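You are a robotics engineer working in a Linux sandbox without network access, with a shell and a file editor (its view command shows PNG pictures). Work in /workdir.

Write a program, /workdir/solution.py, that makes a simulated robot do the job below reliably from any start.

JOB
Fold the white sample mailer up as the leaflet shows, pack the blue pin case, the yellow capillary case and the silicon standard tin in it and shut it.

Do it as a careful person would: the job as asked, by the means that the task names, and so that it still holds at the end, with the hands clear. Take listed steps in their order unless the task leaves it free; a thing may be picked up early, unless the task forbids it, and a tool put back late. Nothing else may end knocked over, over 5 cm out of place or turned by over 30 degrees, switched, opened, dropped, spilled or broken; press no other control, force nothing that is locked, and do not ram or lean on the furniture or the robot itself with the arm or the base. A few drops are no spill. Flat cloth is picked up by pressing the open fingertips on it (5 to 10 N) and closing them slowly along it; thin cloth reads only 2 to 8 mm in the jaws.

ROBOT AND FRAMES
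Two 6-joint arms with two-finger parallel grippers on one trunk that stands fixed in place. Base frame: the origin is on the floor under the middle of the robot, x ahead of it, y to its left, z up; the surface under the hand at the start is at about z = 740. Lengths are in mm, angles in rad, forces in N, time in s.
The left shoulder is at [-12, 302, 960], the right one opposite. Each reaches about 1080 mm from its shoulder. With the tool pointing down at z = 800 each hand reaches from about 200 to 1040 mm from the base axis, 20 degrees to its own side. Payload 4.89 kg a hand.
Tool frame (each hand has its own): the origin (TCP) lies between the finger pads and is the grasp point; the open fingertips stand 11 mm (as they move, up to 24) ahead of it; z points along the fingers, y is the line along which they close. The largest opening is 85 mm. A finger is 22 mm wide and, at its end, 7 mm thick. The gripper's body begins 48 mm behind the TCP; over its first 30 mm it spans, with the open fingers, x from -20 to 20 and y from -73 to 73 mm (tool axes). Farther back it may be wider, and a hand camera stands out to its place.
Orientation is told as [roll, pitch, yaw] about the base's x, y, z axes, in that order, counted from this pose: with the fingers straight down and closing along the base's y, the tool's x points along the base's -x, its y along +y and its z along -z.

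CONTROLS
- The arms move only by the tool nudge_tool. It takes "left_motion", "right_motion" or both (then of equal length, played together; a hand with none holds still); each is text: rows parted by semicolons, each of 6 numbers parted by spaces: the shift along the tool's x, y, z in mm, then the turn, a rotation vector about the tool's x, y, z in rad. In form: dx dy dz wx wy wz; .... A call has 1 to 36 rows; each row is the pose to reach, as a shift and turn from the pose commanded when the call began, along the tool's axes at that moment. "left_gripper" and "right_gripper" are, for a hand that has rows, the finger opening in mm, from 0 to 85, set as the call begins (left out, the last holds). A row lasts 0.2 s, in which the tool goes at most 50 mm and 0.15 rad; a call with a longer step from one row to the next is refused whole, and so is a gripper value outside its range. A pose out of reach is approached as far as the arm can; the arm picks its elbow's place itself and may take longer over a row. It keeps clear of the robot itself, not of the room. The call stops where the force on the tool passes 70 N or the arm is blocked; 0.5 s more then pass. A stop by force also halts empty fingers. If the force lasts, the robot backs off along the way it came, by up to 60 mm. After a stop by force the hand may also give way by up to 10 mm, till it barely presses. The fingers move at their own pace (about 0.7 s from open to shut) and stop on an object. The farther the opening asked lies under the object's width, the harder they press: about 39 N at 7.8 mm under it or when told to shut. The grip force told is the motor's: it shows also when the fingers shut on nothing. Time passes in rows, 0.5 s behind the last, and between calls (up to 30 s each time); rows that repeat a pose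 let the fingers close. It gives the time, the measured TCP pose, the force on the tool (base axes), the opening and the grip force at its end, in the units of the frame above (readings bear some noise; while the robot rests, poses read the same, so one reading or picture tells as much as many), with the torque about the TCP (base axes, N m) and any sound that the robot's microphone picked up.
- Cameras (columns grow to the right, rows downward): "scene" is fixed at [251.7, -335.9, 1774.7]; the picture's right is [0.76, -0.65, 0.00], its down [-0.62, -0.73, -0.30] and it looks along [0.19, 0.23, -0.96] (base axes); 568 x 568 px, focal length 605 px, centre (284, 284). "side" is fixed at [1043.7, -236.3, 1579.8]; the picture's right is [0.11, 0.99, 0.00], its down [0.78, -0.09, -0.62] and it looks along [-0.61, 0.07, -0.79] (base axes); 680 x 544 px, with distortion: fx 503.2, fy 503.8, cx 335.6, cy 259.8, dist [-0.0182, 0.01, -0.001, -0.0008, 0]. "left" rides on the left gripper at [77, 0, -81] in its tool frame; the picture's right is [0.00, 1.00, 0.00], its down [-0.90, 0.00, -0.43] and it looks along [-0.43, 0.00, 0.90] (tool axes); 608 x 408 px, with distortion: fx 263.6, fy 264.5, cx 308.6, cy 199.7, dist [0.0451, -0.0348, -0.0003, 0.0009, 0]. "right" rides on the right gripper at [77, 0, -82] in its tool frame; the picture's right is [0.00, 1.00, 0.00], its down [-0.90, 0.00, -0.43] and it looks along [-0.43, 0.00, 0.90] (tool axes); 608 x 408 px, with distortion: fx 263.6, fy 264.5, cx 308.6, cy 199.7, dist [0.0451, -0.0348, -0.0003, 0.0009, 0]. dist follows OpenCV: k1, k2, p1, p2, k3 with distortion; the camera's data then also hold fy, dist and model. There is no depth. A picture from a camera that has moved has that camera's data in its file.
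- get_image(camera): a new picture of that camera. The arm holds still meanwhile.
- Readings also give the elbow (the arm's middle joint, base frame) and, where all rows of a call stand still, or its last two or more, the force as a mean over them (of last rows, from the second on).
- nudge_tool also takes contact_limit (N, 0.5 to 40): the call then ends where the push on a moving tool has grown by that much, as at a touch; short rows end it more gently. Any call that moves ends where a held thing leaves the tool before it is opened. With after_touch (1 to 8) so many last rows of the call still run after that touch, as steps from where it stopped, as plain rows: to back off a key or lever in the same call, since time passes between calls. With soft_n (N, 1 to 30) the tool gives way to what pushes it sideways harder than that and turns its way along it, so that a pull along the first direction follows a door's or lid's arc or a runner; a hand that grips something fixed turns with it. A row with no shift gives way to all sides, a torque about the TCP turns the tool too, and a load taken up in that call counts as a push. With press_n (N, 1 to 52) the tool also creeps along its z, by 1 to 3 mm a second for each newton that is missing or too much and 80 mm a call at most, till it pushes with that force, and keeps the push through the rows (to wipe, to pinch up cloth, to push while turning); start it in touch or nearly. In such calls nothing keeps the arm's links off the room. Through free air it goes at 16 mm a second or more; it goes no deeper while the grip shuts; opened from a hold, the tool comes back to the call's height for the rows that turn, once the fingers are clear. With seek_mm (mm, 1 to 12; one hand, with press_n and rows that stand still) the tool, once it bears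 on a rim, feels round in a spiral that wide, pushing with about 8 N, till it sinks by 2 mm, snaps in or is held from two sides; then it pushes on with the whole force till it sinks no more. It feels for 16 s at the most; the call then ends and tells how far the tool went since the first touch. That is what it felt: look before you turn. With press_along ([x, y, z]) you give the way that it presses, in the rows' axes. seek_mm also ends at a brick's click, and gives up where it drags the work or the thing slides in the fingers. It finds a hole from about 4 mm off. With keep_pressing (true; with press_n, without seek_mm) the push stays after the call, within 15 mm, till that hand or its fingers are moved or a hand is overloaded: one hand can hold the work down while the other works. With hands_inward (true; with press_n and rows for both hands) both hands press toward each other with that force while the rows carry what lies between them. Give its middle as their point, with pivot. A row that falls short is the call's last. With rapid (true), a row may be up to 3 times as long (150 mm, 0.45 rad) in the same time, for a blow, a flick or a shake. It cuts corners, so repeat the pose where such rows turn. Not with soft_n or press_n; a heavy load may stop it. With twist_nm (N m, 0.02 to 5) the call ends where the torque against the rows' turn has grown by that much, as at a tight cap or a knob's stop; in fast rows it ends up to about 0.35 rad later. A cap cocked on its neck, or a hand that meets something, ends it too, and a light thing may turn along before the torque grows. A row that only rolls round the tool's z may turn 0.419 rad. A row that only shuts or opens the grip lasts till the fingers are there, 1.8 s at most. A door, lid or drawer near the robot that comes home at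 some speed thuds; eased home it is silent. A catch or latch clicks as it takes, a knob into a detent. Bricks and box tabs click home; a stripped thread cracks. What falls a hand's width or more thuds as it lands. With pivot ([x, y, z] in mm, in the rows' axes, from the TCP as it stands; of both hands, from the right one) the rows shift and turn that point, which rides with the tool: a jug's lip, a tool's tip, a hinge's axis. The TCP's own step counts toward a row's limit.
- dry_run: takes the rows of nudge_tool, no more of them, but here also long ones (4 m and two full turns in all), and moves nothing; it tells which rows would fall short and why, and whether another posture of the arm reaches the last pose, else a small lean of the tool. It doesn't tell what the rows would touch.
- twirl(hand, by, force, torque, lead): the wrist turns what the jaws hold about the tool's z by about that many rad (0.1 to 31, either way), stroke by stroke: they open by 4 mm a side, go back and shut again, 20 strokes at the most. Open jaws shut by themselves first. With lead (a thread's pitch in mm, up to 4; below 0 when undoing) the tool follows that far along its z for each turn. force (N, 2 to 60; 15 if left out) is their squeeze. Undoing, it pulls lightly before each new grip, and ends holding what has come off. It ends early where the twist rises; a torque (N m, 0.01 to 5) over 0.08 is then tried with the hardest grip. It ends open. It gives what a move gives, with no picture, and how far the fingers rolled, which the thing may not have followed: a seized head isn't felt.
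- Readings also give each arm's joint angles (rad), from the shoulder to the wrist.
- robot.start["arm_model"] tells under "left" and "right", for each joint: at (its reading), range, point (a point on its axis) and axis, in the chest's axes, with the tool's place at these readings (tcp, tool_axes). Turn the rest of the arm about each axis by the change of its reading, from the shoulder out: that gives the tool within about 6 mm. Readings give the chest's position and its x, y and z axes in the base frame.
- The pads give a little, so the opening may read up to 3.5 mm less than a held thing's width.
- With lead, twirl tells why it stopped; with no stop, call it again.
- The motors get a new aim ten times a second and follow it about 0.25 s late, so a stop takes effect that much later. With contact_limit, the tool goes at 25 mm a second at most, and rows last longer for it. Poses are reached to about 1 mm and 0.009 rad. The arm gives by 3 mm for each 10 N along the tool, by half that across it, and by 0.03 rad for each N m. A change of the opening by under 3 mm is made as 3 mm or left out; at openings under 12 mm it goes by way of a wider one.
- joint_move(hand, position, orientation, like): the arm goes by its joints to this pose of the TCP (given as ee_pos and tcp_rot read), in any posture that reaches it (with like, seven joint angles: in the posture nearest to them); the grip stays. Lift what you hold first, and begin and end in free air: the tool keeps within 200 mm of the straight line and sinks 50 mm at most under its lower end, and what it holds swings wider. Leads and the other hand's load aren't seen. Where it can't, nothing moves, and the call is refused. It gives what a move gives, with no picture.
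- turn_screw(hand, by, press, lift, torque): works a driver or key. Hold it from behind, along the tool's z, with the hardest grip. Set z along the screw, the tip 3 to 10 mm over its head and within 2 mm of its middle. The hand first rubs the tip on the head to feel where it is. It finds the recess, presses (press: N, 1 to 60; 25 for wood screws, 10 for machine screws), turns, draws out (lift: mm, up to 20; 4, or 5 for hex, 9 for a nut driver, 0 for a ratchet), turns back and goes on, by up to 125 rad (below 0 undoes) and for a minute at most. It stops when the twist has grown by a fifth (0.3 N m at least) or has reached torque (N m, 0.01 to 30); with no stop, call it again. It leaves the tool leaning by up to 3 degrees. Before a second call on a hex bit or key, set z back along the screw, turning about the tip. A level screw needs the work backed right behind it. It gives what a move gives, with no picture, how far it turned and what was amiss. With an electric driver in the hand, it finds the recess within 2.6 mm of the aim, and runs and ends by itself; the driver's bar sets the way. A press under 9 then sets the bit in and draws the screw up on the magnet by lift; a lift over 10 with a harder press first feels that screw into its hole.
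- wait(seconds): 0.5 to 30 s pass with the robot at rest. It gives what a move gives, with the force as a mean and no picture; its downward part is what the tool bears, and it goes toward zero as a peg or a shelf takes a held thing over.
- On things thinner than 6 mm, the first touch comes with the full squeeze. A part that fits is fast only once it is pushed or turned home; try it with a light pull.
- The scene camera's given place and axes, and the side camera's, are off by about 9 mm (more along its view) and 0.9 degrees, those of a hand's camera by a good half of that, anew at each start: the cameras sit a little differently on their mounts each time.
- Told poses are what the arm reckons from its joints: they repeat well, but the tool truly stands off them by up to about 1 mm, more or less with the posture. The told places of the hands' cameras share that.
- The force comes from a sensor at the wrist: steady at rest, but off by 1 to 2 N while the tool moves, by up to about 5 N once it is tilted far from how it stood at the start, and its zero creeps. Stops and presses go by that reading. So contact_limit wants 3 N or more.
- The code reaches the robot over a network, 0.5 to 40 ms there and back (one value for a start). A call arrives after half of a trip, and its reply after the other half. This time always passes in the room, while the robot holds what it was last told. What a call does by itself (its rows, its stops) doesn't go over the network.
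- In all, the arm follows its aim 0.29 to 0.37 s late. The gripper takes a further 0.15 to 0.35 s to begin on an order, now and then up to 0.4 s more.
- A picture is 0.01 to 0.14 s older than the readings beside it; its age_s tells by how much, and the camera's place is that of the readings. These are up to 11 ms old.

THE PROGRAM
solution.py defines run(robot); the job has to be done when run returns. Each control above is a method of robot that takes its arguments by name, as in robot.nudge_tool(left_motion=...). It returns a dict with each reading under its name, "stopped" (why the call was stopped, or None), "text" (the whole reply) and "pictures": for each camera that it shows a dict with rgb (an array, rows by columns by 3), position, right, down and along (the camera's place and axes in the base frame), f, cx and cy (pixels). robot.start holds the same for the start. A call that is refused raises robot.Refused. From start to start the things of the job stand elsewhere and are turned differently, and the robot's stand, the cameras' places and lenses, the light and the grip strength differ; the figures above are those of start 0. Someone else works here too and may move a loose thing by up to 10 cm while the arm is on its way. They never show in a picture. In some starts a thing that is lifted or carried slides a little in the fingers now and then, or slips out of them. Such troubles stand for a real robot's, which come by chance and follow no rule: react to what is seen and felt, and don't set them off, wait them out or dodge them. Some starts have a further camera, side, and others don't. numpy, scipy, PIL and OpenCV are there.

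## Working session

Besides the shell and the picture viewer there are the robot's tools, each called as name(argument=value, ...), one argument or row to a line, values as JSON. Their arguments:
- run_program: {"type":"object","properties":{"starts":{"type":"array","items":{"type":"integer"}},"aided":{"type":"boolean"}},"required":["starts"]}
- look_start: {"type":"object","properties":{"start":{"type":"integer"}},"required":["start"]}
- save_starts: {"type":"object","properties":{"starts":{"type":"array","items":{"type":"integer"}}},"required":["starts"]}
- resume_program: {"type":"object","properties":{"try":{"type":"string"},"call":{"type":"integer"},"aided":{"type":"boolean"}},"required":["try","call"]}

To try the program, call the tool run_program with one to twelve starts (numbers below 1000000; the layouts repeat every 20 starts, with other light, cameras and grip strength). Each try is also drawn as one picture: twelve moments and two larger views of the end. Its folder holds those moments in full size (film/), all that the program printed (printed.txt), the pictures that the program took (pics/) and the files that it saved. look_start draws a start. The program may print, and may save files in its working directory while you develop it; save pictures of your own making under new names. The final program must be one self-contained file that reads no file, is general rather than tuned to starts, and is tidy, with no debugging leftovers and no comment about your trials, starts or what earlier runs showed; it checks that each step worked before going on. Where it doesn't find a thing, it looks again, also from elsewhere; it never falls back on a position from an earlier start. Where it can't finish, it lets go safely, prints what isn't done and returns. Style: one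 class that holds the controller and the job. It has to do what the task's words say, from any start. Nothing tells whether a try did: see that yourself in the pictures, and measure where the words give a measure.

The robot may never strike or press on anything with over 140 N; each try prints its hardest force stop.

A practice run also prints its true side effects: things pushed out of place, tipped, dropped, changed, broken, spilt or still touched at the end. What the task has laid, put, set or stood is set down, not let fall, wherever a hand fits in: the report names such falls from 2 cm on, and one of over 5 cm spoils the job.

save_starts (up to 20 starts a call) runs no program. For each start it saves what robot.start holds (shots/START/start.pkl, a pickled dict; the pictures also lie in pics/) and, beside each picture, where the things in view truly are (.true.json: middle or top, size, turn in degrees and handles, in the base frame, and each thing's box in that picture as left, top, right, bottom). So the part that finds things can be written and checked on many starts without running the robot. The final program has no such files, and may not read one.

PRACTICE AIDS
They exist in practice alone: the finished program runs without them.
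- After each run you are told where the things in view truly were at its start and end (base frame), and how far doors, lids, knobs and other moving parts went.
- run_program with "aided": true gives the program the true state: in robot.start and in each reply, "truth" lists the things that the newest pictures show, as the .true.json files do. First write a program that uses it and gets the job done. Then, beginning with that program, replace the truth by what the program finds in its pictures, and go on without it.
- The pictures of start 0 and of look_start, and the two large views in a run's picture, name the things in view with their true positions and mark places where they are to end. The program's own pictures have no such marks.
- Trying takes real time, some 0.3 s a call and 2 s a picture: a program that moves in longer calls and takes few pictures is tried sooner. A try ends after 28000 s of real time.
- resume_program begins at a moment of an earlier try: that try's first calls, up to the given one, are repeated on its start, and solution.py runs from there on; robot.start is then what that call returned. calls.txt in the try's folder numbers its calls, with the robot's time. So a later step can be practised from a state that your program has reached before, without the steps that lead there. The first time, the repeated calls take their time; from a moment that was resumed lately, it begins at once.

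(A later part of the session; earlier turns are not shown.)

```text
truly, at the start (base frame, mm): white sample mailer middle [372.0, 21.0, 741.0], turned -86.0 degrees; blue pin case middle [336.0, -324.0, 756.0], turned 82.0 degrees; white sample mailer inside top [376.0, 21.0, 743.0], turned -86.0 degrees; yellow capillary case middle [415.0, -335.0, 756.0], turned 82.0 degrees; silicon standard tin middle [487.0, 356.0, 756.0], turned 18.0 degrees; lint-free cloth middle [616.0, -548.0, 851.0], its own corners [[711.0, -612.0, 851.0], [681.0, -458.0, 852.0], [526.0, -486.0, 853.0], [557.0, -640.0, 851.0]], 100% lying open; sponge middle [810.0, -550.0, 866.0]; white sample mailer left lid wing middle [533.0, 136.0, 741.0], turned to 0.0 degrees (shut 90.0, open 0.0); white sample mailer tuck flap middle [621.0, 41.0, 741.0], turned to -0.0 degrees (shut 90.0, open 0.0); white sample mailer lid middle [541.0, 34.0, 741.0], turned to -0.0 degrees (shut 90.0, open 0.0); white sample mailer left back ear middle [448.0, 135.0, 741.0], turned to 0.0 degrees (shut 90.0, open 0.0); white sample mailer back wall middle [458.0, 28.0, 741.0], turned to -0.0 degrees (shut 90.0, open 0.0); standards board middle [490.0, 346.0, 744.0], turned 18.0 degrees; blue lab t-shirt middle [777.0, 388.0, 788.0], its own corners (two of the hem, then the upper outer ends) [[769.0, 482.0, 748.0], [797.0, 378.0, 746.0], [648.0, 468.0, 756.0], [837.0, 458.0, 745.0]], the middle of its top edge [745.0, 277.0, 748.0], 12% lying open; laundry basket middle [755.0, 380.0, 785.0], turned 180.0 degrees; sponge middle [920.0, -550.0, 866.0]
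truly, at the end (base frame, mm): white sample mailer middle [434.0, -1.0, 741.0], turned -87.0 degrees; blue pin case middle [435.0, -3.0, 751.0], turned -177.0 degrees; white sample mailer inside top [438.0, -1.0, 743.0], turned -87.0 degrees; yellow capillary case middle [412.0, -3.0, 767.0], turned 93.0 degrees; silicon standard tin middle [458.0, -1.0, 767.0], turned 22.0 degrees; white sample mailer left wall top middle [429.0, 84.0, 809.0], turned to 93.3 degrees (shut 90.0, open 0.0); white sample mailer right wall top middle [439.0, -86.0, 809.0], turned to 93.5 degrees (shut 90.0, open 0.0); white sample mailer left lid wing middle [431.0, 73.0, 784.0], turned to 95.2 degrees (shut 90.0, open 0.0); white sample mailer left outer wall middle [429.0, 87.0, 776.0], turned to 89.6 degrees (shut 90.0, open 0.0); white sample mailer right lid wing middle [440.0, -76.0, 784.0], turned to 94.7 degrees (shut 90.0, open 0.0); white sample mailer right outer wall middle [439.0, -90.0, 776.0], turned to 89.6 degrees (shut 90.0, open 0.0); white sample mailer left front ear middle [400.0, 82.0, 774.0], turned to 89.4 degrees (shut 90.0, open 0.0); white sample mailer right front ear middle [410.0, -88.0, 774.0], turned to 89.5 degrees (shut 90.0, open 0.0); white sample mailer left inner wall middle [429.0, 80.0, 776.0], turned to 86.1 degrees (shut 90.0, open 0.0); white sample mailer right inner wall middle [439.0, -83.0, 776.0], turned to 85.9 degrees (shut 90.0, open 0.0); white sample mailer left back ear middle [457.0, 85.0, 774.0], turned to 89.5 degrees (shut 90.0, open 0.0)
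truly, parts that move: white sample mailer left lid wing turns from 90 (shut) to 0 (open) degrees: 0 at the start, 0 to 171.6 on the way, 95.2 at the end; white sample mailer tuck flap turns from 90 (shut) to 0 (open) degrees: -0 at the start, -4.4 to 111.5 on the way, 90.5 at the end; white sample mailer lid turns from 90 (shut) to 0 (open) degrees: -0 at the start, -48.9 to 89.2 on the way, 89.2 at the end; white sample mailer left back ear turns from 90 (shut) to 0 (open) degrees: 0 at the start, -12.5 to 154 on the way, 89.5 at the end; white sample mailer back wall turns from 90 (shut) to 0 (open) degrees: -0 at the start, -0 to 142.2 on the way, 91 at the end; white sample mailer left inner wall turns from 90 (shut) to 0 (open) degrees: -0 at the start, -0 to 109.4 on the way, 86.1 at the end; white sample mailer right inner wall turns from 90 (shut) to 0 (open) degrees: -0 at the start, -0 to 109.5 on the way, 85.9 at the end; white sample mailer left wall top turns from 90 (shut) to 0 (open) degrees: -0 at the start, -0.4 to 100.2 on the way, 93.3 at the end

start 212: the program ran to its end; ended at 950 s after 397 calls; force stops 0; side effects: none; picture: runs/064_start212/film.png
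truly, at the start (base frame, mm): white sample mailer middle [466.0, 17.0, 741.0], turned -89.0 degrees; blue pin case middle [616.0, -293.0, 756.0], turned -92.0 degrees; white sample mailer inside top [470.0, 17.0, 743.0], turned -89.0 degrees; yellow capillary case middle [536.0, -290.0, 756.0], turned -92.0 degrees; silicon standard tin middle [590.0, 328.0, 756.0], turned 141.0 degrees; dispatch board middle [571.0, -291.0, 744.0], turned -92.0 degrees; lint-free cloth middle [717.0, -548.0, 851.0], its own corners [[812.0, -612.0, 851.0], [781.0, -458.0, 852.0], [626.0, -486.0, 853.0], [657.0, -640.0, 851.0]], 100% lying open; standards board middle [596.0, 336.0, 744.0], turned 141.0 degrees; white sample mailer left lid wing middle [634.0, 121.0, 741.0], turned to 0.0 degrees (shut 90.0, open 0.0); white sample mailer right lid wing middle [636.0, -83.0, 741.0], turned to 0.0 degrees (shut 90.0, open 0.0); white sample mailer right inner wall middle [468.0, -179.0, 741.0], turned to -0.0 degrees (shut 90.0, open 0.0); white sample mailer right back ear middle [551.0, -90.0, 741.0], turned to 0.0 degrees (shut 90.0, open 0.0); white sample mailer left back ear middle [549.0, 126.0, 741.0], turned to 0.0 degrees (shut 90.0, open 0.0); white sample mailer right wall top middle [468.0, -143.0, 741.0], turned to -0.0 degrees (shut 90.0, open 0.0); blue lab t-shirt middle [877.0, 389.0, 788.0], its own corners (two of the hem, then the upper outer ends) [[869.0, 483.0, 748.0], [896.0, 378.0, 746.0], [748.0, 469.0, 756.0], [937.0, 458.0, 745.0]], the middle of its top edge [845.0, 278.0, 748.0], 12% lying open; laundry basket middle [855.0, 380.0, 785.0], turned -180.0 degrees
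truly, at the end (base frame, mm): white sample mailer middle [429.0, 18.0, 741.0], turned -88.0 degrees; blue pin case middle [431.0, 18.0, 751.0], turned 1.0 degrees; white sample mailer inside top [433.0, 18.0, 743.0], turned -88.0 degrees; yellow capillary case middle [407.0, 18.0, 767.0], turned -88.0 degrees; silicon standard tin middle [454.0, 18.0, 767.0], turned 143.0 degrees; white sample mailer left wall top middle [427.0, 103.0, 809.0], turned to 93.0 degrees (shut 90.0, open 0.0); white sample mailer right wall top middle [432.0, -68.0, 809.0], turned to 92.2 degrees (shut 90.0, open 0.0); white sample mailer left lid wing middle [428.0, 93.0, 785.0], turned to 94.4 degrees (shut 90.0, open 0.0); white sample mailer right lid wing middle [432.0, -57.0, 785.0], turned to 95.6 degrees (shut 90.0, open 0.0); white sample mailer left outer wall middle [427.0, 106.0, 776.0], turned to 89.6 degrees (shut 90.0, open 0.0); white sample mailer right outer wall middle [432.0, -71.0, 776.0], turned to 89.6 degrees (shut 90.0, open 0.0); white sample mailer right front ear middle [403.0, -68.0, 774.0], turned to 89.5 degrees (shut 90.0, open 0.0); white sample mailer left front ear middle [398.0, 102.0, 774.0], turned to 89.4 degrees (shut 90.0, open 0.0); white sample mailer left inner wall middle [427.0, 99.0, 776.0], turned to 86.3 degrees (shut 90.0, open 0.0); white sample mailer right inner wall middle [432.0, -64.0, 776.0], turned to 87.2 degrees (shut 90.0, open 0.0); white sample mailer left back ear middle [455.0, 104.0, 774.0], turned to 89.5 degrees (shut 90.0, open 0.0)
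truly, parts that move: white sample mailer left lid wing turns from 90 (shut) to 0 (open) degrees: 0 at the start, -0.3 to 168.7 on the way, 94.4 at the end; white sample mailer right lid wing turns from 90 (shut) to 0 (open) degrees: 0 at the start, -1.3 to 170.5 on the way, 95.6 at the end; white sample mailer right inner wall turns from 90 (shut) to 0 (open) degrees: -0 at the start, -0 to 109.5 on the way, 87.2 at the end; white sample mailer right back ear turns from 90 (shut) to 0 (open) degrees: 0 at the start, -13.3 to 154.3 on the way, 89.5 at the end; white sample mailer left back ear turns from 90 (shut) to 0 (open) degrees: 0 at the start, -13.3 to 152 on the way, 89.5 at the end; white sample mailer right wall top turns from 90 (shut) to 0 (open) degrees: -0 at the start, -0 to 98 on the way, 92.2 at the end; white sample mailer left inner wall turns from 90 (shut) to 0 (open) degrees: -0 at the start, -0 to 109.5 on the way, 86.3 at the end; white sample mailer left wall top turns from 90 (shut) to 0 (open) degrees: -0 at the start, -0.4 to 100.1 on the way, 93 at the end

start 213: the program ran to its end; ended at 892 s after 371 calls; force stops 0; side effects: none; picture: runs/064_start213/film.png
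truly, at the start (base frame, mm): white sample mailer middle [406.0, 83.0, 741.0], turned -140.0 degrees; blue pin case middle [484.0, -327.0, 756.0], turned 114.0 degrees; white sample mailer inside top [409.0, 80.0, 743.0], turned -140.0 degrees; yellow capillary case middle [557.0, -295.0, 756.0], turned 114.0 degrees; silicon standard tin middle [498.0, 331.0, 756.0], turned -151.0 degrees; dispatch board middle [525.0, -309.0, 744.0], turned 114.0 degrees; blue lab t-shirt middle [777.0, 339.0, 788.0], its own corners (two of the hem, then the upper outer ends) [[769.0, 433.0, 748.0], [796.0, 328.0, 746.0], [648.0, 418.0, 756.0], [837.0, 408.0, 745.0]], the middle of its top edge [745.0, 228.0, 748.0], 12% lying open; sponge middle [810.0, -600.0, 866.0]; lint-free cloth middle [617.0, -598.0, 851.0], its own corners [[712.0, -662.0, 851.0], [681.0, -508.0, 852.0], [526.0, -536.0, 853.0], [557.0, -690.0, 851.0]], 100% lying open; white sample mailer left inner wall middle [557.0, 209.0, 741.0], turned to -0.0 degrees (shut 90.0, open 0.0); laundry basket middle [755.0, 330.0, 785.0], turned -180.0 degrees; white sample mailer left wall top middle [529.0, 185.0, 741.0], turned to -0.0 degrees (shut 90.0, open 0.0); mailer leaflet middle [773.0, -28.0, 873.0], turned -95.0 degrees; white sample mailer left outer wall middle [500.0, 161.0, 741.0], turned to -0.0 degrees (shut 90.0, open 0.0); white sample mailer left back ear middle [543.0, 87.0, 741.0], turned to 0.0 degrees (shut 90.0, open 0.0); white sample mailer tuck flap middle [566.0, -109.0, 741.0], turned to -0.0 degrees (shut 90.0, open 0.0)
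truly, at the end (base frame, mm): white sample mailer middle [434.0, -15.0, 741.0], turned -88.0 degrees; blue pin case middle [435.0, -18.0, 751.0], turned -175.0 degrees; white sample mailer inside top [438.0, -15.0, 743.0], turned -88.0 degrees; yellow capillary case middle [409.0, 11.0, 765.0], turned 105.0 degrees; silicon standard tin middle [458.0, -15.0, 767.0], turned -146.0 degrees; white sample mailer left wall top middle [430.0, 70.0, 809.0], turned to 93.1 degrees (shut 90.0, open 0.0); white sample mailer right wall top middle [437.0, -100.0, 809.0], turned to 93.6 degrees (shut 90.0, open 0.0); white sample mailer left lid wing middle [428.0, 59.0, 793.0], turned to 96.4 degrees (shut 90.0, open 0.0); white sample mailer right lid wing middle [434.0, -90.0, 793.0], turned to 94.9 degrees (shut 90.0, open 0.0); white sample mailer left outer wall middle [430.0, 73.0, 776.0], turned to 89.6 degrees (shut 90.0, open 0.0); white sample mailer right outer wall middle [437.0, -104.0, 776.0], turned to 89.6 degrees (shut 90.0, open 0.0); white sample mailer right front ear middle [408.0, -101.0, 774.0], turned to 89.5 degrees (shut 90.0, open 0.0); white sample mailer left front ear middle [401.0, 69.0, 774.0], turned to 89.5 degrees (shut 90.0, open 0.0); white sample mailer left inner wall middle [431.0, 66.0, 776.0], turned to 86.3 degrees (shut 90.0, open 0.0); white sample mailer right inner wall middle [437.0, -97.0, 776.0], turned to 85.8 degrees (shut 90.0, open 0.0); white sample mailer left back ear middle [459.0, 71.0, 774.0], turned to 89.5 degrees (shut 90.0, open 0.0)
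truly, parts that move: white sample mailer left inner wall turns from 90 (shut) to 0 (open) degrees: -0 at the start, -0 to 109.4 on the way, 86.3 at the end; white sample mailer left wall top turns from 90 (shut) to 0 (open) degrees: -0 at the start, -0.5 to 100.1 on the way, 93.1 at the end; white sample mailer left outer wall turns from 90 (shut) to 0 (open) degrees: -0 at the start, -0 to 90.4 on the way, 89.6 at the end; white sample mailer left back ear turns from 90 (shut) to 0 (open) degrees: 0 at the start, -18 to 153 on the way, 89.5 at the end; white sample mailer tuck flap turns from 90 (shut) to 0 (open) degrees: -0 at the start, -4.4 to 110.3 on the way, 98.7 at the end; white sample mailer left front ear turns from 90 (shut) to 0 (open) degrees: -0 at the start, -19.7 to 161.2 on the way, 89.5 at the end; white sample mailer front wall turns from 90 (shut) to 0 (open) degrees: 0 at the start, 0 to 143.6 on the way, 89.5 at the end; white sample mailer right lid wing turns from 90 (shut) to 0 (open) degrees: 0 at the start, -1.5 to 170.2 on the way, 94.9 at the end

start 215: the program ran to its end; ended at 870 s after 375 calls; force stops 0; side effects: none; picture: runs/064_start215/film.png
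truly, at the start (base frame, mm): white sample mailer middle [376.0, 8.0, 741.0], turned -58.0 degrees; blue pin case middle [597.0, -270.0, 756.0], turned -81.0 degrees; white sample mailer inside top [379.0, 11.0, 743.0], turned -58.0 degrees; yellow capillary case middle [518.0, -283.0, 756.0], turned -81.0 degrees; silicon standard tin middle [418.0, 382.0, 756.0], turned 109.0 degrees; blue lab t-shirt middle [777.0, 388.0, 788.0], its own corners (two of the hem, then the upper outer ends) [[769.0, 482.0, 748.0], [797.0, 378.0, 746.0], [648.0, 468.0, 756.0], [837.0, 458.0, 745.0]], the middle of its top edge [745.0, 277.0, 748.0], 12% lying open; laundry basket middle [755.0, 380.0, 785.0], turned 180.0 degrees; dispatch board middle [553.0, -277.0, 744.0], turned -81.0 degrees; white sample mailer tuck flap middle [588.0, 140.0, 741.0], turned to -0.0 degrees (shut 90.0, open 0.0); white sample mailer right inner wall middle [479.0, -158.0, 741.0], turned to -0.0 degrees (shut 90.0, open 0.0); white sample mailer right wall top middle [460.0, -127.0, 741.0], turned to -0.0 degrees (shut 90.0, open 0.0); mailer leaflet middle [770.0, -21.0, 873.0], turned -92.0 degrees; lint-free cloth middle [616.0, -548.0, 851.0], its own corners [[711.0, -612.0, 851.0], [681.0, -458.0, 852.0], [526.0, -486.0, 853.0], [557.0, -640.0, 851.0]], 100% lying open; white sample mailer right outer wall middle [440.0, -96.0, 741.0], turned to -0.0 degrees (shut 90.0, open 0.0); white sample mailer left lid wing middle [466.0, 184.0, 741.0], turned to 0.0 degrees (shut 90.0, open 0.0); white sample mailer lid middle [520.0, 98.0, 741.0], turned to -0.0 degrees (shut 90.0, open 0.0)
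truly, at the end (base frame, mm): white sample mailer middle [431.0, 2.0, 741.0], turned -87.0 degrees; blue pin case middle [432.0, 2.0, 751.0], turned 3.0 degrees; white sample mailer inside top [435.0, 2.0, 743.0], turned -87.0 degrees; yellow capillary case middle [408.0, 0.0, 767.0], turned -87.0 degrees; silicon standard tin middle [455.0, 3.0, 767.0], turned 111.0 degrees; white sample mailer left wall top middle [427.0, 87.0, 809.0], turned to 93.0 degrees (shut 90.0, open 0.0); white sample mailer right wall top middle [435.0, -83.0, 809.0], turned to 93.5 degrees (shut 90.0, open 0.0); white sample mailer left lid wing middle [428.0, 77.0, 785.0], turned to 94.6 degrees (shut 90.0, open 0.0); white sample mailer right lid wing middle [435.0, -72.0, 785.0], turned to 96.3 degrees (shut 90.0, open 0.0); white sample mailer left outer wall middle [427.0, 90.0, 776.0], turned to 89.6 degrees (shut 90.0, open 0.0); white sample mailer right outer wall middle [435.0, -87.0, 776.0], turned to 89.6 degrees (shut 90.0, open 0.0); white sample mailer right front ear middle [406.0, -85.0, 774.0], turned to 89.5 degrees (shut 90.0, open 0.0); white sample mailer left front ear middle [398.0, 85.0, 774.0], turned to 89.5 degrees (shut 90.0, open 0.0); white sample mailer left inner wall middle [427.0, 83.0, 776.0], turned to 86.4 degrees (shut 90.0, open 0.0); white sample mailer right inner wall middle [435.0, -79.0, 776.0], turned to 85.8 degrees (shut 90.0, open 0.0); white sample mailer left back ear middle [455.0, 88.0, 774.0], turned to 89.5 degrees (shut 90.0, open 0.0)
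truly, parts that move: white sample mailer tuck flap turns from 90 (shut) to 0 (open) degrees: -0 at the start, -4.4 to 109 on the way, 90.6 at the end; white sample mailer right inner wall turns from 90 (shut) to 0 (open) degrees: -0 at the start, -0 to 109.5 on the way, 85.8 at the end; white sample mailer right wall top turns from 90 (shut) to 0 (open) degrees: -0 at the start, -0.5 to 96.1 on the way, 93.5 at the end; white sample mailer right outer wall turns from 90 (shut) to 0 (open) degrees: -0 at the start, -0.1 to 90.4 on the way, 89.6 at the end; white sample mailer left lid wing turns from 90 (shut) to 0 (open) degrees: 0 at the start, 0 to 169.7 on the way, 94.6 at the end; white sample mailer lid turns from 90 (shut) to 0 (open) degrees: -0 at the start, -48.8 to 89 on the way, 89 at the end; white sample mailer left back ear turns from 90 (shut) to 0 (open) degrees: 0 at the start, -16.9 to 153.3 on the way, 89.5 at the end; white sample mailer right front ear turns from 90 (shut) to 0 (open) degrees: -0 at the start, -14.3 to 159.4 on the way, 89.5 at the end

start 216: the program ran to its end; ended at 936 s after 371 calls; force stops 0; side effects: none; picture: runs/064_start216/film.png
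truly, at the start (base frame, mm): white sample mailer middle [403.0, 65.0, 741.0], turned -72.0 degrees; blue pin case middle [416.0, -244.0, 756.0], turned 11.0 degrees; white sample mailer inside top [407.0, 66.0, 743.0], turned -72.0 degrees; yellow capillary case middle [431.0, -322.0, 756.0], turned 11.0 degrees; silicon standard tin middle [504.0, 306.0, 756.0], turned -80.0 degrees; blue lab t-shirt middle [777.0, 388.0, 788.0], its own corners (two of the hem, then the upper outer ends) [[769.0, 482.0, 748.0], [797.0, 378.0, 746.0], [648.0, 468.0, 756.0], [837.0, 458.0, 745.0]], the middle of its top edge [745.0, 277.0, 748.0], 12% lying open; laundry basket middle [755.0, 380.0, 785.0], turned 180.0 degrees; white sample mailer left lid wing middle [533.0, 214.0, 741.0], turned to 0.0 degrees (shut 90.0, open 0.0); standards board middle [494.0, 304.0, 744.0], turned -80.0 degrees; white sample mailer tuck flap middle [641.0, 141.0, 741.0], turned to -0.0 degrees (shut 90.0, open 0.0); white sample mailer lid middle [565.0, 117.0, 741.0], turned to -0.0 degrees (shut 90.0, open 0.0); white sample mailer left back ear middle [450.0, 193.0, 741.0], turned to 0.0 degrees (shut 90.0, open 0.0); dispatch board middle [424.0, -288.0, 744.0], turned 11.0 degrees; lint-free cloth middle [616.0, -548.0, 851.0], its own corners [[711.0, -612.0, 851.0], [681.0, -458.0, 852.0], [526.0, -486.0, 853.0], [557.0, -640.0, 851.0]], 100% lying open; white sample mailer back wall middle [485.0, 91.0, 741.0], turned to -0.0 degrees (shut 90.0, open 0.0); white sample mailer right inner wall middle [463.0, -122.0, 741.0], turned to -0.0 degrees (shut 90.0, open 0.0)
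truly, at the end (base frame, mm): white sample mailer middle [393.0, 32.0, 741.0], turned -91.0 degrees; blue pin case middle [396.0, 32.0, 751.0], turned -1.0 degrees; white sample mailer inside top [397.0, 32.0, 743.0], turned -91.0 degrees; yellow capillary case middle [369.0, 33.0, 767.0], turned -91.0 degrees; silicon standard tin middle [417.0, 32.0, 767.0], turned -80.0 degrees; white sample mailer right wall top middle [392.0, -53.0, 809.0], turned to 92.8 degrees (shut 90.0, open 0.0); white sample mailer left wall top middle [395.0, 117.0, 809.0], turned to 93.0 degrees (shut 90.0, open 0.0); white sample mailer right lid wing middle [393.0, -42.0, 785.0], turned to 95.7 degrees (shut 90.0, open 0.0); white sample mailer left lid wing middle [395.0, 107.0, 785.0], turned to 94.6 degrees (shut 90.0, open 0.0); white sample mailer right outer wall middle [392.0, -56.0, 776.0], turned to 89.6 degrees (shut 90.0, open 0.0); white sample mailer left outer wall middle [395.0, 121.0, 776.0], turned to 89.6 degrees (shut 90.0, open 0.0); white sample mailer left front ear middle [366.0, 118.0, 774.0], turned to 89.6 degrees (shut 90.0, open 0.0); white sample mailer right front ear middle [363.0, -52.0, 774.0], turned to 89.5 degrees (shut 90.0, open 0.0); white sample mailer right inner wall middle [392.0, -49.0, 776.0], turned to 86.6 degrees (shut 90.0, open 0.0); white sample mailer left inner wall middle [395.0, 114.0, 776.0], turned to 86.4 degrees (shut 90.0, open 0.0); white sample mailer right back ear middle [420.0, -53.0, 774.0], turned to 89.5 degrees (shut 90.0, open 0.0)
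truly, parts that move: white sample mailer left lid wing turns from 90 (shut) to 0 (open) degrees: 0 at the start, 0 to 169.2 on the way, 94.6 at the end; white sample mailer tuck flap turns from 90 (shut) to 0 (open) degrees: -0 at the start, -4.4 to 108.3 on the way, 90.9 at the end; white sample mailer lid turns from 90 (shut) to 0 (open) degrees: -0 at the start, -48.8 to 88.8 on the way, 88.8 at the end; white sample mailer left back ear turns from 90 (shut) to 0 (open) degrees: 0 at the start, -14.4 to 151.5 on the way, 89.5 at the end; white sample mailer back wall turns from 90 (shut) to 0 (open) degrees: -0 at the start, -0 to 143.1 on the way, 91.1 at the end; white sample mailer right inner wall turns from 90 (shut) to 0 (open) degrees: -0 at the start, -0 to 109.5 on the way, 86.6 at the end; white sample mailer left wall top turns from 90 (shut) to 0 (open) degrees: -0 at the start, -0.5 to 100.3 on the way, 93 at the end; white sample mailer left outer wall turns from 90 (shut) to 0 (open) degrees: -0 at the start, -0.1 to 90.4 on the way, 89.6 at the end

start 218: the program ran to its end; ended at 875 s after 371 calls; force stops 0; side effects: none; picture: runs/064_start218/film.png
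truly, at the start (base frame, mm): white sample mailer middle [441.0, -66.0, 741.0], turned -119.0 degrees; blue pin case middle [422.0, -461.0, 756.0], turned 35.0 degrees; white sample mailer inside top [444.0, -67.0, 743.0], turned -119.0 degrees; yellow capillary case middle [468.0, -526.0, 756.0], turned 35.0 degrees; silicon standard tin middle [528.0, 245.0, 756.0], turned 108.0 degrees; lint-free cloth middle [667.0, -698.0, 851.0], its own corners [[762.0, -762.0, 851.0], [731.0, -608.0, 852.0], [576.0, -636.0, 853.0], [607.0, -790.0, 851.0]], 100% lying open; white sample mailer left inner wall middle [535.0, 107.0, 741.0], turned to -0.0 degrees (shut 90.0, open 0.0); white sample mailer left back ear middle [566.0, -12.0, 741.0], turned to 0.0 degrees (shut 90.0, open 0.0); white sample mailer left wall top middle [518.0, 75.0, 741.0], turned to -0.0 degrees (shut 90.0, open 0.0); white sample mailer left lid wing middle [638.0, -57.0, 741.0], turned to 0.0 degrees (shut 90.0, open 0.0); white sample mailer left outer wall middle [500.0, 42.0, 741.0], turned to -0.0 degrees (shut 90.0, open 0.0); laundry basket middle [805.0, 230.0, 785.0], turned -180.0 degrees; blue lab t-shirt middle [827.0, 239.0, 788.0], its own corners (two of the hem, then the upper outer ends) [[819.0, 333.0, 748.0], [846.0, 228.0, 746.0], [698.0, 319.0, 756.0], [887.0, 308.0, 745.0]], the middle of its top edge [795.0, 128.0, 748.0], 12% lying open; standards board middle [537.0, 248.0, 744.0], turned 108.0 degrees; mailer leaflet middle [814.0, -147.0, 873.0], turned -100.0 degrees; white sample mailer left front ear middle [419.0, 69.0, 741.0], turned to -0.0 degrees (shut 90.0, open 0.0)
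truly, at the end (base frame, mm): white sample mailer middle [412.0, -25.0, 741.0], turned -83.0 degrees; blue pin case middle [414.0, -23.0, 751.0], turned 6.0 degrees; white sample mailer inside top [416.0, -25.0, 743.0], turned -83.0 degrees; yellow capillary case middle [390.0, -33.0, 767.0], turned -87.0 degrees; silicon standard tin middle [436.0, -21.0, 767.0], turned 114.0 degrees; white sample mailer left wall top middle [402.0, 59.0, 809.0], turned to 93.0 degrees (shut 90.0, open 0.0); white sample mailer right wall top middle [423.0, -110.0, 809.0], turned to 93.5 degrees (shut 90.0, open 0.0); white sample mailer left lid wing middle [404.0, 50.0, 785.0], turned to 94.3 degrees (shut 90.0, open 0.0); white sample mailer right lid wing middle [423.0, -99.0, 785.0], turned to 95.9 degrees (shut 90.0, open 0.0); white sample mailer right front ear middle [394.0, -113.0, 774.0], turned to 89.5 degrees (shut 90.0, open 0.0); white sample mailer left outer wall middle [401.0, 63.0, 776.0], turned to 89.6 degrees (shut 90.0, open 0.0); white sample mailer right outer wall middle [424.0, -113.0, 776.0], turned to 89.6 degrees (shut 90.0, open 0.0); white sample mailer right inner wall middle [423.0, -106.0, 776.0], turned to 85.9 degrees (shut 90.0, open 0.0); white sample mailer left inner wall middle [402.0, 56.0, 776.0], turned to 86.4 degrees (shut 90.0, open 0.0); white sample mailer left front ear middle [373.0, 56.0, 774.0], turned to 89.4 degrees (shut 90.0, open 0.0); white sample mailer left back ear middle [430.0, 63.0, 774.0], turned to 89.5 degrees (shut 90.0, open 0.0)
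truly, parts that move: white sample mailer left inner wall turns from 90 (shut) to 0 (open) degrees: -0 at the start, -0 to 109.4 on the way, 86.4 at the end; white sample mailer left back ear turns from 90 (shut) to 0 (open) degrees: 0 at the start, -14.7 to 152 on the way, 89.5 at the end; white sample mailer left wall top turns from 90 (shut) to 0 (open) degrees: -0 at the start, -0.5 to 100.3 on the way, 93 at the end; white sample mailer left lid wing turns from 90 (shut) to 0 (open) degrees: 0 at the start, 0 to 169 on the way, 94.3 at the end; white sample mailer left outer wall turns from 90 (shut) to 0 (open) degrees: -0 at the start, -0.1 to 90.4 on the way, 89.6 at the end; white sample mailer left front ear turns from 90 (shut) to 0 (open) degrees: -0 at the start, -14.6 to 161.4 on the way, 89.4 at the end; white sample mailer right wall top turns from 90 (shut) to 0 (open) degrees: -0 at the start, -0 to 94.9 on the way, 93.5 at the end; white sample mailer right back ear turns from 90 (shut) to 0 (open) degrees: 0 at the start, -14.7 to 154.6 on the way, 89.5 at the end

start 219: the program ran to its end; ended at 892 s after 371 calls; force stops 0; side effects: none; picture: runs/064_start219/film.png
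truly, at the start (base frame, mm): white sample mailer middle [365.0, 82.0, 741.0], turned -117.0 degrees; blue pin case middle [350.0, -299.0, 756.0], turned 143.0 degrees; white sample mailer inside top [369.0, 80.0, 743.0], turned -117.0 degrees; yellow capillary case middle [399.0, -236.0, 756.0], turned 143.0 degrees; silicon standard tin middle [508.0, 353.0, 756.0], turned 157.0 degrees; standards board middle [512.0, 362.0, 744.0], turned 157.0 degrees; sponge middle [810.0, -500.0, 866.0]; lint-free cloth middle [617.0, -498.0, 851.0], its own corners [[712.0, -562.0, 851.0], [681.0, -408.0, 852.0], [526.0, -436.0, 853.0], [557.0, -590.0, 851.0]], 100% lying open; white sample mailer left inner wall middle [453.0, 258.0, 741.0], turned to -0.0 degrees (shut 90.0, open 0.0); laundry basket middle [755.0, 430.0, 785.0], turned -180.0 degrees; blue lab t-shirt middle [777.0, 439.0, 788.0], its own corners (two of the hem, then the upper outer ends) [[769.0, 533.0, 748.0], [796.0, 428.0, 746.0], [648.0, 518.0, 756.0], [837.0, 508.0, 745.0]], the middle of its top edge [745.0, 328.0, 748.0], 12% lying open; white sample mailer left wall top middle [437.0, 225.0, 741.0], turned to -0.0 degrees (shut 90.0, open 0.0); white sample mailer left back ear middle [489.0, 141.0, 741.0], turned to 0.0 degrees (shut 90.0, open 0.0); white sample mailer left outer wall middle [420.0, 192.0, 741.0], turned to -0.0 degrees (shut 90.0, open 0.0); sponge middle [920.0, -500.0, 866.0]; white sample mailer left lid wing middle [562.0, 98.0, 741.0], turned to 0.0 degrees (shut 90.0, open 0.0)
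truly, at the end (base frame, mm): white sample mailer middle [444.0, 59.0, 741.0], turned -88.0 degrees; blue pin case middle [446.0, 59.0, 751.0], turned -177.0 degrees; white sample mailer inside top [448.0, 59.0, 743.0], turned -88.0 degrees; yellow capillary case middle [420.0, 57.0, 767.0], turned 93.0 degrees; silicon standard tin middle [466.0, 60.0, 767.0], turned 160.0 degrees; white sample mailer left wall top middle [440.0, 144.0, 809.0], turned to 93.0 degrees (shut 90.0, open 0.0); white sample mailer right wall top middle [447.0, -26.0, 809.0], turned to 93.0 degrees (shut 90.0, open 0.0); white sample mailer left lid wing middle [442.0, 134.0, 783.0], turned to 94.2 degrees (shut 90.0, open 0.0); white sample mailer left outer wall middle [440.0, 148.0, 776.0], turned to 89.6 degrees (shut 90.0, open 0.0); white sample mailer right lid wing middle [448.0, -16.0, 783.0], turned to 94.7 degrees (shut 90.0, open 0.0); white sample mailer right outer wall middle [447.0, -29.0, 776.0], turned to 89.6 degrees (shut 90.0, open 0.0); white sample mailer right front ear middle [418.0, -27.0, 774.0], turned to 89.4 degrees (shut 90.0, open 0.0); white sample mailer left front ear middle [411.0, 143.0, 774.0], turned to 89.5 degrees (shut 90.0, open 0.0); white sample mailer left inner wall middle [440.0, 140.0, 776.0], turned to 86.4 degrees (shut 90.0, open 0.0); white sample mailer right inner wall middle [447.0, -22.0, 776.0], turned to 86.4 degrees (shut 90.0, open 0.0); white sample mailer left back ear middle [468.0, 145.0, 774.0], turned to 89.5 degrees (shut 90.0, open 0.0)
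truly, parts that move: white sample mailer left inner wall turns from 90 (shut) to 0 (open) degrees: -0 at the start, -0 to 109.6 on the way, 86.4 at the end; white sample mailer left wall top turns from 90 (shut) to 0 (open) degrees: -0 at the start, -0.5 to 99.4 on the way, 93 at the end; white sample mailer left back ear turns from 90 (shut) to 0 (open) degrees: 0 at the start, -14.8 to 152.3 on the way, 89.5 at the end; white sample mailer left outer wall turns from 90 (shut) to 0 (open) degrees: -0 at the start, -0.1 to 90.4 on the way, 89.6 at the end; white sample mailer left lid wing turns from 90 (shut) to 0 (open) degrees: 0 at the start, -0.7 to 168.5 on the way, 94.2 at the end; white sample mailer left front ear turns from 90 (shut) to 0 (open) degrees: -0 at the start, -18.3 to 161 on the way, 89.5 at the end; white sample mailer right lid wing turns from 90 (shut) to 0 (open) degrees: 0 at the start, -1.8 to 169.3 on the way, 94.7 at the end; white sample mailer front wall turns from 90 (shut) to 0 (open) degrees: 0 at the start, 0 to 143.1 on the way, 89.2 at the end
```

```bash
cd /workdir; for d in runs/064*; do echo "## $(basename $d) $(grep -c '^==' $d/log.txt)"; grep -E "Trying|Not done|The mailer|Traceback|leant" $d/log.txt | cut -c1-160 | uniq -c; done; echo; sed -n '/== pack yellow/,$p' runs/064_start201/log.txt | cut -c1-150 | head -24; echo; sed -n '/== pack yellow/,$p' runs/064_start213/log.txt | cut -c1-170
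```

```text
## 064_start200 20
      1 Trying again: stopped in row 7 (left hand): the held thing left the tool; the commanded pose is now the measured one.
      1 The mailer is folded, packed and shut.
## 064_start201 18
      1 Trying again: stopped in row 11 (right hand): the held thing left the tool; the commanded pose is now the measured one.
      4 Trying again: the blue pin case is not where it was.
      1 Not done (it did not work in six attempts): pack the two cases and the tin; fold the lid's wings and tuck; shut the lid.
## 064_start202 20
      1 Trying again: something was in the way to the blue pin case.
      1 The mailer is folded, packed and shut.
## 064_start203 19
      1 The mailer is folded, packed and shut.
## 064_start208 19
      1 The mailer is folded, packed and shut.
## 064_start211 19
      1 The mailer is folded, packed and shut.
## 064_start212 20
      1 Trying again: something was in the way to the blue pin case.
      1 The mailer is folded, packed and shut.
## 064_start213 19
      1 The mailer is folded, packed and shut.
## 064_start215 19
      1 The mailer is folded, packed and shut.
## 064_start216 19
      1 The mailer is folded, packed and shut.
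## 064_start218 19
      1 The mailer is folded, packed and shut.
## 064_start219 19
      1 The mailer is folded, packed and shut.


== pack yellow capillary case c261 t639
  item yellow c263 t639 [ 559.3 -294.3  759.9  114.1] a0.90 None
  item yellow c265 t643 [ 557.  -294.4  764.3  114. ] a0.89 None
     take r c266 F [-1. -0.  1.] tip [ 117. -283.   55.] w50 
  item yellow c267 t648 [ 556.4 -293.7  765.3  114.1] a0.83 None
     take r c268 F [-1. -1.  1.] tip [ 117. -282.    7.] w50 
  gll c273 t661 a0.73 434 -14 1 
     pack r c275 F [-0. -0.  1.] tip [ 0.  1. 27.] w30 
  OBS c284 t683 a0.69 434 -14 1 Fro=90 Bac=90 Lid=-24 
  item yellow c286 t693 [410.2 -14.5 776.   91.2] a0.91 None
== pack silicon standard tin c287 t696
  item silico c289 t696 [494.9 329.1 768.7   0. ] a0.84 None
  item silico c291 t699 [496.4 331.1 766.6   0. ] a0.83 None
     take l c292 F [ 1. -0.  0.] tip [ 70. 344.  56.] w62 
  item silico c293 t705 [495.6 331.4 765.9   0. ] a0.75 None
     take l c294 F [0. 0. 0.] tip [ 70. 344.  10.] w62 
  glr c299 t717 a0.67 434 -14 1 
     pack l c301 F [ 0. -0.  1.] tip [22. -0. 27.] w42 
  OBS c307 t732 a0.67 434 -14 1 Fro=90 Bac=90 Lid=-24 
  item silico c309 t740 [456.5 -12.9 781.6   0. ] a0.85 None
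== fold_wing 1 c310 t743
  glr c312 t746 a0.69 434 -15 1 
     press_down r c314 F [-4. -6. 26.] tip [-11. -90.  68.] w60 
  gll c315 t750 a0.66 434 -14 1 
     > c321 stopped in row 3 (right hand): the held thing left the tool; the commanded pose is now the measured one
  OBS c325 t770 a0.67 433 -12 2 Fro=90 Bac=91 Lid=-22 lWin=96 
== fold_wing -1 c325 t770
  gll c327 t782 a0.67 433 -11 2 
     press_down l c329 F [-5.  5. 29.] tip [-12.  91.  68.] w60 
  glr c330 t786 a0.63 433 -12 2 
     > c336 stopped in row 3 (left hand): the held thing left the tool; the commanded pose is now the measured one
  OBS c340 t804 a0.67 433 -13 2 Fro=90 Bac=91 Lid=-21 lWin=96 rWin=95 
== fold_tuck c340 t804
  gll c342 t818 a0.68 433 -13 2 
     press_down l c344 F [-3.  4. 29.] tip [-12.  90.  68.] w60 
  glr c345 t821 a0.63 432 -13 2 
     > c353 stopped in row 3 (left hand): the held thing left the tool; the commanded pose is now the measured one
  OBS c357 t850 a0.67 433 -14 2 Fro=90 Bac=90 Lid=-20 Tuc=56 lWin=96 rWin=95 
== shut_lid c357 t850
  gll c359 t865 a0.66 433 -14 2 
     press_down l c361 F [-4.  6. 29.] tip [-11.  91.  67.] w60 
  glr c362 t870 a0.64 433 -15 2 
     shut_lid r c365 F [ 7. -2. 13.] tip [-26. -15.  83.] w52 
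     > c367 stopped in row 3 (left hand): the held thing left the tool; the commanded pose is now the measured one
  OBS c371 t892 a0.67 433 -15 2 Fro=89 Bac=90 Lid=94 Tuc=95 lWin=114 rWin=111 
The mailer is folded, packed and shut.
END c371 t892
```

```bash
cd /workdir; sed -n '/== pack blue/,$p' runs/064_start201/log.txt | cut -c1-160 | head -40; echo; sed -n '/== pack blue/,/== pack yel/p' runs/064_start212/log.txt | cut -c1-130; echo; sed -n '/== pack blue/,/== pack yel/p' runs/064_start202/log.txt | cut -c1-130; echo;  grep -B8 -A12 "Trying" runs/064_start200/log.txt | cut -c1-150; ls runs/064_start213/pics | tail -22; ls runs/064_start213/film
```

```text
== pack blue pin case c238 t579
  item blue p c240 t579 [ 477.  -455.5  761.9   42.8] a0.85 None
  item blue p c242 t589 [ 477.9 -456.2  760.5   43.6] a0.93 None
     take r c243 F [-1.  0.  1.] tip [  19. -465.   49.] w70 
  item blue p c244 t595 [ 476.7 -456.5  762.6   43.6] a0.92 None
     take r c245 F [-1.  0.  2.] tip [  18. -464.    9.] w70 
     > c249 heard: thud | stopped in row 11 (right hand): the held thing left the tool; the commanded pose is now the measured one
Trying again: stopped in row 11 (right hand): the held thing left the tool; the commanded pose is now the measured one.
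     withdraw r c250 F [-1. -0.  0.] tip [ -43. -201.  178.] w46 
  OBS c253 t612 a0.66 418 -1 4 Fro=90 Bac=90 Lid=-24 
  item blue p c255 t622 [ 421.7 -244.3  751.9  175.4] a0.90 None
== pack blue pin case c256 t625
  item blue p c258 t625 [ 421.7 -241.2  752.7  175.6] a0.94 None
  item blue p c260 t628 [ 421.9 -241.3  752.3  175.6] a0.93 None
     take r c261 F [-1. -1.  1.] tip [ -23. -239.   40.] w70 
  item blue p c262 t634 [ 387.5 -172.9  754.9  176.1] a0.91 None
     take r c263 F [-1. -1.  0.] tip [ -52. -168.   42.] w70 
  item blue p c264 t638 [ 392.7 -172.9  754.8  176. ] a0.72 None
     take r c265 F [-1. -0.  0.] tip [ -47. -168.   42.] w70 
  item blue p c266 t640 None None None
Trying again: the blue pin case is not where it was.
     withdraw r c267 F [-1. -0.  0.] tip [ -48. -168.  184.] w70 
  OBS c270 t648 a0.65 418 -1 4 Fro=90 Bac=90 Lid=-24 
  item blue p c272 t657 [ 387.6 -173.1  754.6  175.9] a0.90 None
== pack blue pin case c273 t660
  item blue p c275 t660 [ 388.1 -173.   753.7  176.2] a0.93 None
  item blue p c277 t662 [ 388.9 -172.9  752.2  176.2] a0.92 None
     take r c278 F [-1. -1.  0.] tip [ -51. -168.   41.] w71 
  item blue p c279 t668 [ 393.  -172.9  754.5  176. ] a0.71 None
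     take r c280 F [-1. -1.  3.] tip [ -48. -168.    1.] w71 
  gll c285 t679 a0.66 418 -0 4 
     pack r c287 F [-1.  0.  2.] tip [-8.  0.  8.] w50 
  OBS c293 t693 a0.66 418 -1 4 Fro=90 Bac=90 Lid=-24 
  item blue p c295 t703 [414.2  -0.8 758.3   4.1] a0.93 None
== pack blue pin case c296 t707
  item blue p c298 t707 [417.1  -4.9 753.8   3.8] a0.89 None
  item blue p c300 t710 [403.7  -1.8 760.    4.2] a0.73 None
     take r c301 F [-0. -0.  0.] tip [-24.  -0.  48.] w70 
  item blue p c302 t716 None None None
Trying again: the blue pin case is not where it was.

== pack blue pin case c238 t587
  item blue p c240 t587 [ 620.7 -294.   754.9   88.5] a0.86 None
  item blue p c242 t599 [ 615.8 -293.2  759.8   88.1] a0.92 None
     take r c243 F [-1. -0.  0.] tip [ 174. -309.   47.] w71 
  item blue p c244 t604 [ 585.  -294.5  761.3   85.2] a0.84 None
     take r c245 F [-1.  0. -0.] tip [ 144. -309.   49.] w71 
  item blue p c246 t607 [ 585.  -294.6  761.3   85.4] a0.92 None
     take r c247 F [-2. -0.  1.] tip [ 143. -309.   23.] w71 
  item blue p c250 t615 [ 585.5 -293.8  760.6   85.3] a0.93 None
     take r c251 F [-1. -0.  0.] tip [ 143. -318.   45.] w85 
  item blue p c252 t621 [ 585.9 -293.9  761.7   85. ] a0.82 None
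     take r c253 F [-1.  0.  1.] tip [ 143. -318.    8.] w85 
     free r c256 F [-1.  1. -0.] tip [ 144. -299.   12.] w80 
Trying again: something was in the way to the blue pin case.
     withdraw r c258 F [-1. -0. -1.] tip [ 144. -299.  189.] w85 
  OBS c261 t647 a0.66 432 20 2 Fro=90 Bac=90 Lid=-24 
  item blue p c263 t658 [ 591.3 -280.7  756.4   85.1] a0.93 None
== pack blue pin case c264 t660
  item blue p c266 t660 [ 590.7 -274.9  755.7   84.7] a0.83 None
  item blue p c268 t665 [ 585.6 -274.2  759.9   85. ] a0.93 None
     take r c269 F [-1. -0.  0.] tip [ 144. -289.   48.] w70 
  item blue p c270 t671 [ 585.4 -273.8  761.2   85.3] a0.93 None
     take r c271 F [-1. -0.  1.] tip [ 144. -288.    8.] w70 
  gll c276 t684 a0.70 432 20 2 
     pack r c278 F [-1. -0.  0.] tip [-8.  0.  6.] w50 
  OBS c284 t699 a0.66 432 20 2 Fro=90 Bac=90 Lid=-24 
  item blue p c286 t707 [434.8  20.7 756.4   1.4] a0.93 None
== pack yellow capillary case c287 t710

== pack blue pin case c238 t583
  item blue p c240 t583 [ 586.4 -495.9  761.9   43.3] a0.91 None
  item blue p c242 t594 [ 585.7 -495.2  761.9   43.1] a0.92 None
     take r c243 F [0. 1. 1.] tip [ 139. -496.  114.] w71 
     take r c244 F [1. 1. 0.] tip [ 140. -496.  114.] w71 
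  item blue p c247 t604 [ 585.5 -494.9  762.6   42.9] a0.88 None
     take r c248 F [1. 0. 0.] tip [ 147. -489.   48.] w85 
  item blue p c249 t610 [ 585.9 -494.8  762.3   43. ] a0.91 None
     take r c250 F [-0.  0.  1.] tip [ 147. -489.    8.] w85 
     free r c253 F [ 0. -0.  0.] tip [ 163. -476.   12.] w80 
Trying again: something was in the way to the blue pin case.
     withdraw r c255 F [ 1.  0. -0.] tip [ 163. -476.  189.] w85 
  OBS c258 t636 a0.71 421 -11 2 Fro=90 Bac=90 Lid=-24 
  item blue p c260 t646 None None None
  item blue p c263 t651 None None None
== pack blue pin case c264 t654
  item blue p c266 t654 [ 598.7 -480.6  764.1   44. ] a0.90 None
  item blue p c268 t657 [ 600.3 -481.   761.6   43.2] a0.91 None
     take r c269 F [1. 0. 0.] tip [ 155. -483.   50.] w71 
  item blue p c270 t663 [ 600.  -481.   762.8   43. ] a0.91 None
     take r c271 F [0. 1. 2.] tip [ 155. -483.    8.] w71 
  gll c276 t676 a0.72 421 -11 2 
     pack r c278 F [0. 0. 1.] tip [-8.  0.  7.] w50 
  OBS c284 t690 a0.70 420 -11 2 Fro=90 Bac=90 Lid=-23 
  item blue p c286 t699 [421.2 -10.4 757.6   2. ] a0.94 None
== pack yellow capillary case c287 t702

  item yellow c286 t697 [389.9 -23.1 775.2  93.7] a0.91 None
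== pack silicon standard tin c287 t700
  item silico c289 t700 [559.7 222.7 762.5   0. ] a0.76 None
  item silico c291 t703 [558.6 223.2 767.7   0. ] a0.80 None
     take l c292 F [1. 1. 0.] tip [160. 234.  57.] w62 
  item silico c293 t708 [557.4 223.5 766.3   0. ] a0.69 None
     take l c294 F [1. 0. 1.] tip [160. 235.  10.] w62 
     > c298 heard: thud | stopped in row 7 (left hand): the held thing left the tool; the commanded pose is now the measured one
Trying again: stopped in row 7 (left hand): the held thing left the tool; the commanded pose is now the measured one.
     withdraw l c299 F [1. 1. 0.] tip [ -7. 204. 196.] w38 
  OBS c302 t726 a0.65 414 -21 4 Fro=94 Bac=90 Lid=-24 
  item silico c304 t736 [444.7 190.  765.4   0. ] a0.82 None
== pack silicon standard tin c305 t739
  item silico c307 t739 [444.3 198.8 765.7   0. ] a0.83 None
  item silico c309 t741 [445.3 199.1 763.    0. ] a0.83 None
     take l c310 F [1. 0. 0.] tip [ 46. 218.  52.] w62 
  item silico c311 t747 [445.3 199.4 759.2   0. ] a0.80 None
     take l c312 F [1. 0. 1.] tip [ 47. 218.   2.] w62 
  glr c317 t759 a0.66 414 -22 4 
     pack l c319 F [1. 1. 1.] tip [22. -0. 27.] w42 
  OBS c325 t773 a0.65 414 -21 4 Fro=94 Bac=90 Lid=-24 
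379_right.json
379_right.png
388_left.json
388_left.png
389_right.json
389_right.png
391_left.json
391_left.png
394_right.json
394_right.png
406_left.json
406_left.png
407_right.json
407_right.png
409_left.json
409_left.png
412_right.json
412_right.png
421_left.json
421_left.png
422_right.json
422_right.png
00_0s.png
01_38s.png
02_65s.png
03_107s.png
04_142s.png
05_212s.png
06_271s.png
07_390s.png
08_483s.png
09_670s.png
10_786s.png
11_892s.png
```

```bash
cd /workdir; ls runs/064_start213/pics | grep png | tail -42 | tr '\n' ' '; grep -n get_image runs/064_start213/calls.txt | tail -28 | awk '{printf "%s ",$0}' | cut -c1-900; python3 - <<'E'
from PIL import Image, ImageDraw
import glob
P=sorted(glob.glob('runs/064_start213/pics/*.png'))[-26:]
W=Image.new('RGB',(7*200,4*150))
for i,p in enumerate(P):
    im=Image.open(p).convert('RGB').resize((200,134)); W.paste(im,((i%7)*200,(i//7)*150+14)); ImageDraw.Draw(W).text(((i%7)*200,(i//7)*150),p.split('/')[-1],fill='white')
W.save('/tmp/a.png')
E
```

```text
280_left.png 281_right.png 282_left.png 283_right.png 285_right.png 288_right.png 294_left.png 301_left.png 302_right.png 305_left.png 307_left.png 308_right.png 310_right.png 312_right.png 318_left.png 329_left.png 330_right.png 332_left.png 334_left.png 335_right.png 337_left.png 339_left.png 346_right.png 353_left.png 354_right.png 356_left.png 360_right.png 363_left.png 372_left.png 373_right.png 375_left.png 379_right.png 388_left.png 389_right.png 391_left.png 394_right.png 406_left.png 407_right.png 409_left.png 412_right.png 421_left.png 422_right.png 273:273 660.8 s get_image 283:283 682.9 s get_image 284:284 683.0 s get_image 286:286 693.1 s get_image 288:288 695.9 s get_image 289:289 696.0 s get_image 291:291 698.8 s get_image 293:293 704.7 s get_image 299:299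 717.1 s get_image 306:306 731.5 s get_image 307:307 731.5 s get_image 309:309 740.4 s get_image 312:312 746.5 s get_image 315:315 750.3 s get_image 324:324 770.2 s get_image 325:325 770.2 s get_image 327:327 782.1 s get_image 330:330 785.9 s get_image 339:339 804.0 s get_image 340:340 804.0 s get_image 342:342 817.5 s get_image 345:345 821.2 s get_image 356:356 849.8 s get_image 357:357 849.9 s get_image 359:359 865.3 s get_image 362:362 869.7 s get_image 370:370 891.9 s get_image 371:371 891.9 s get_image 
```

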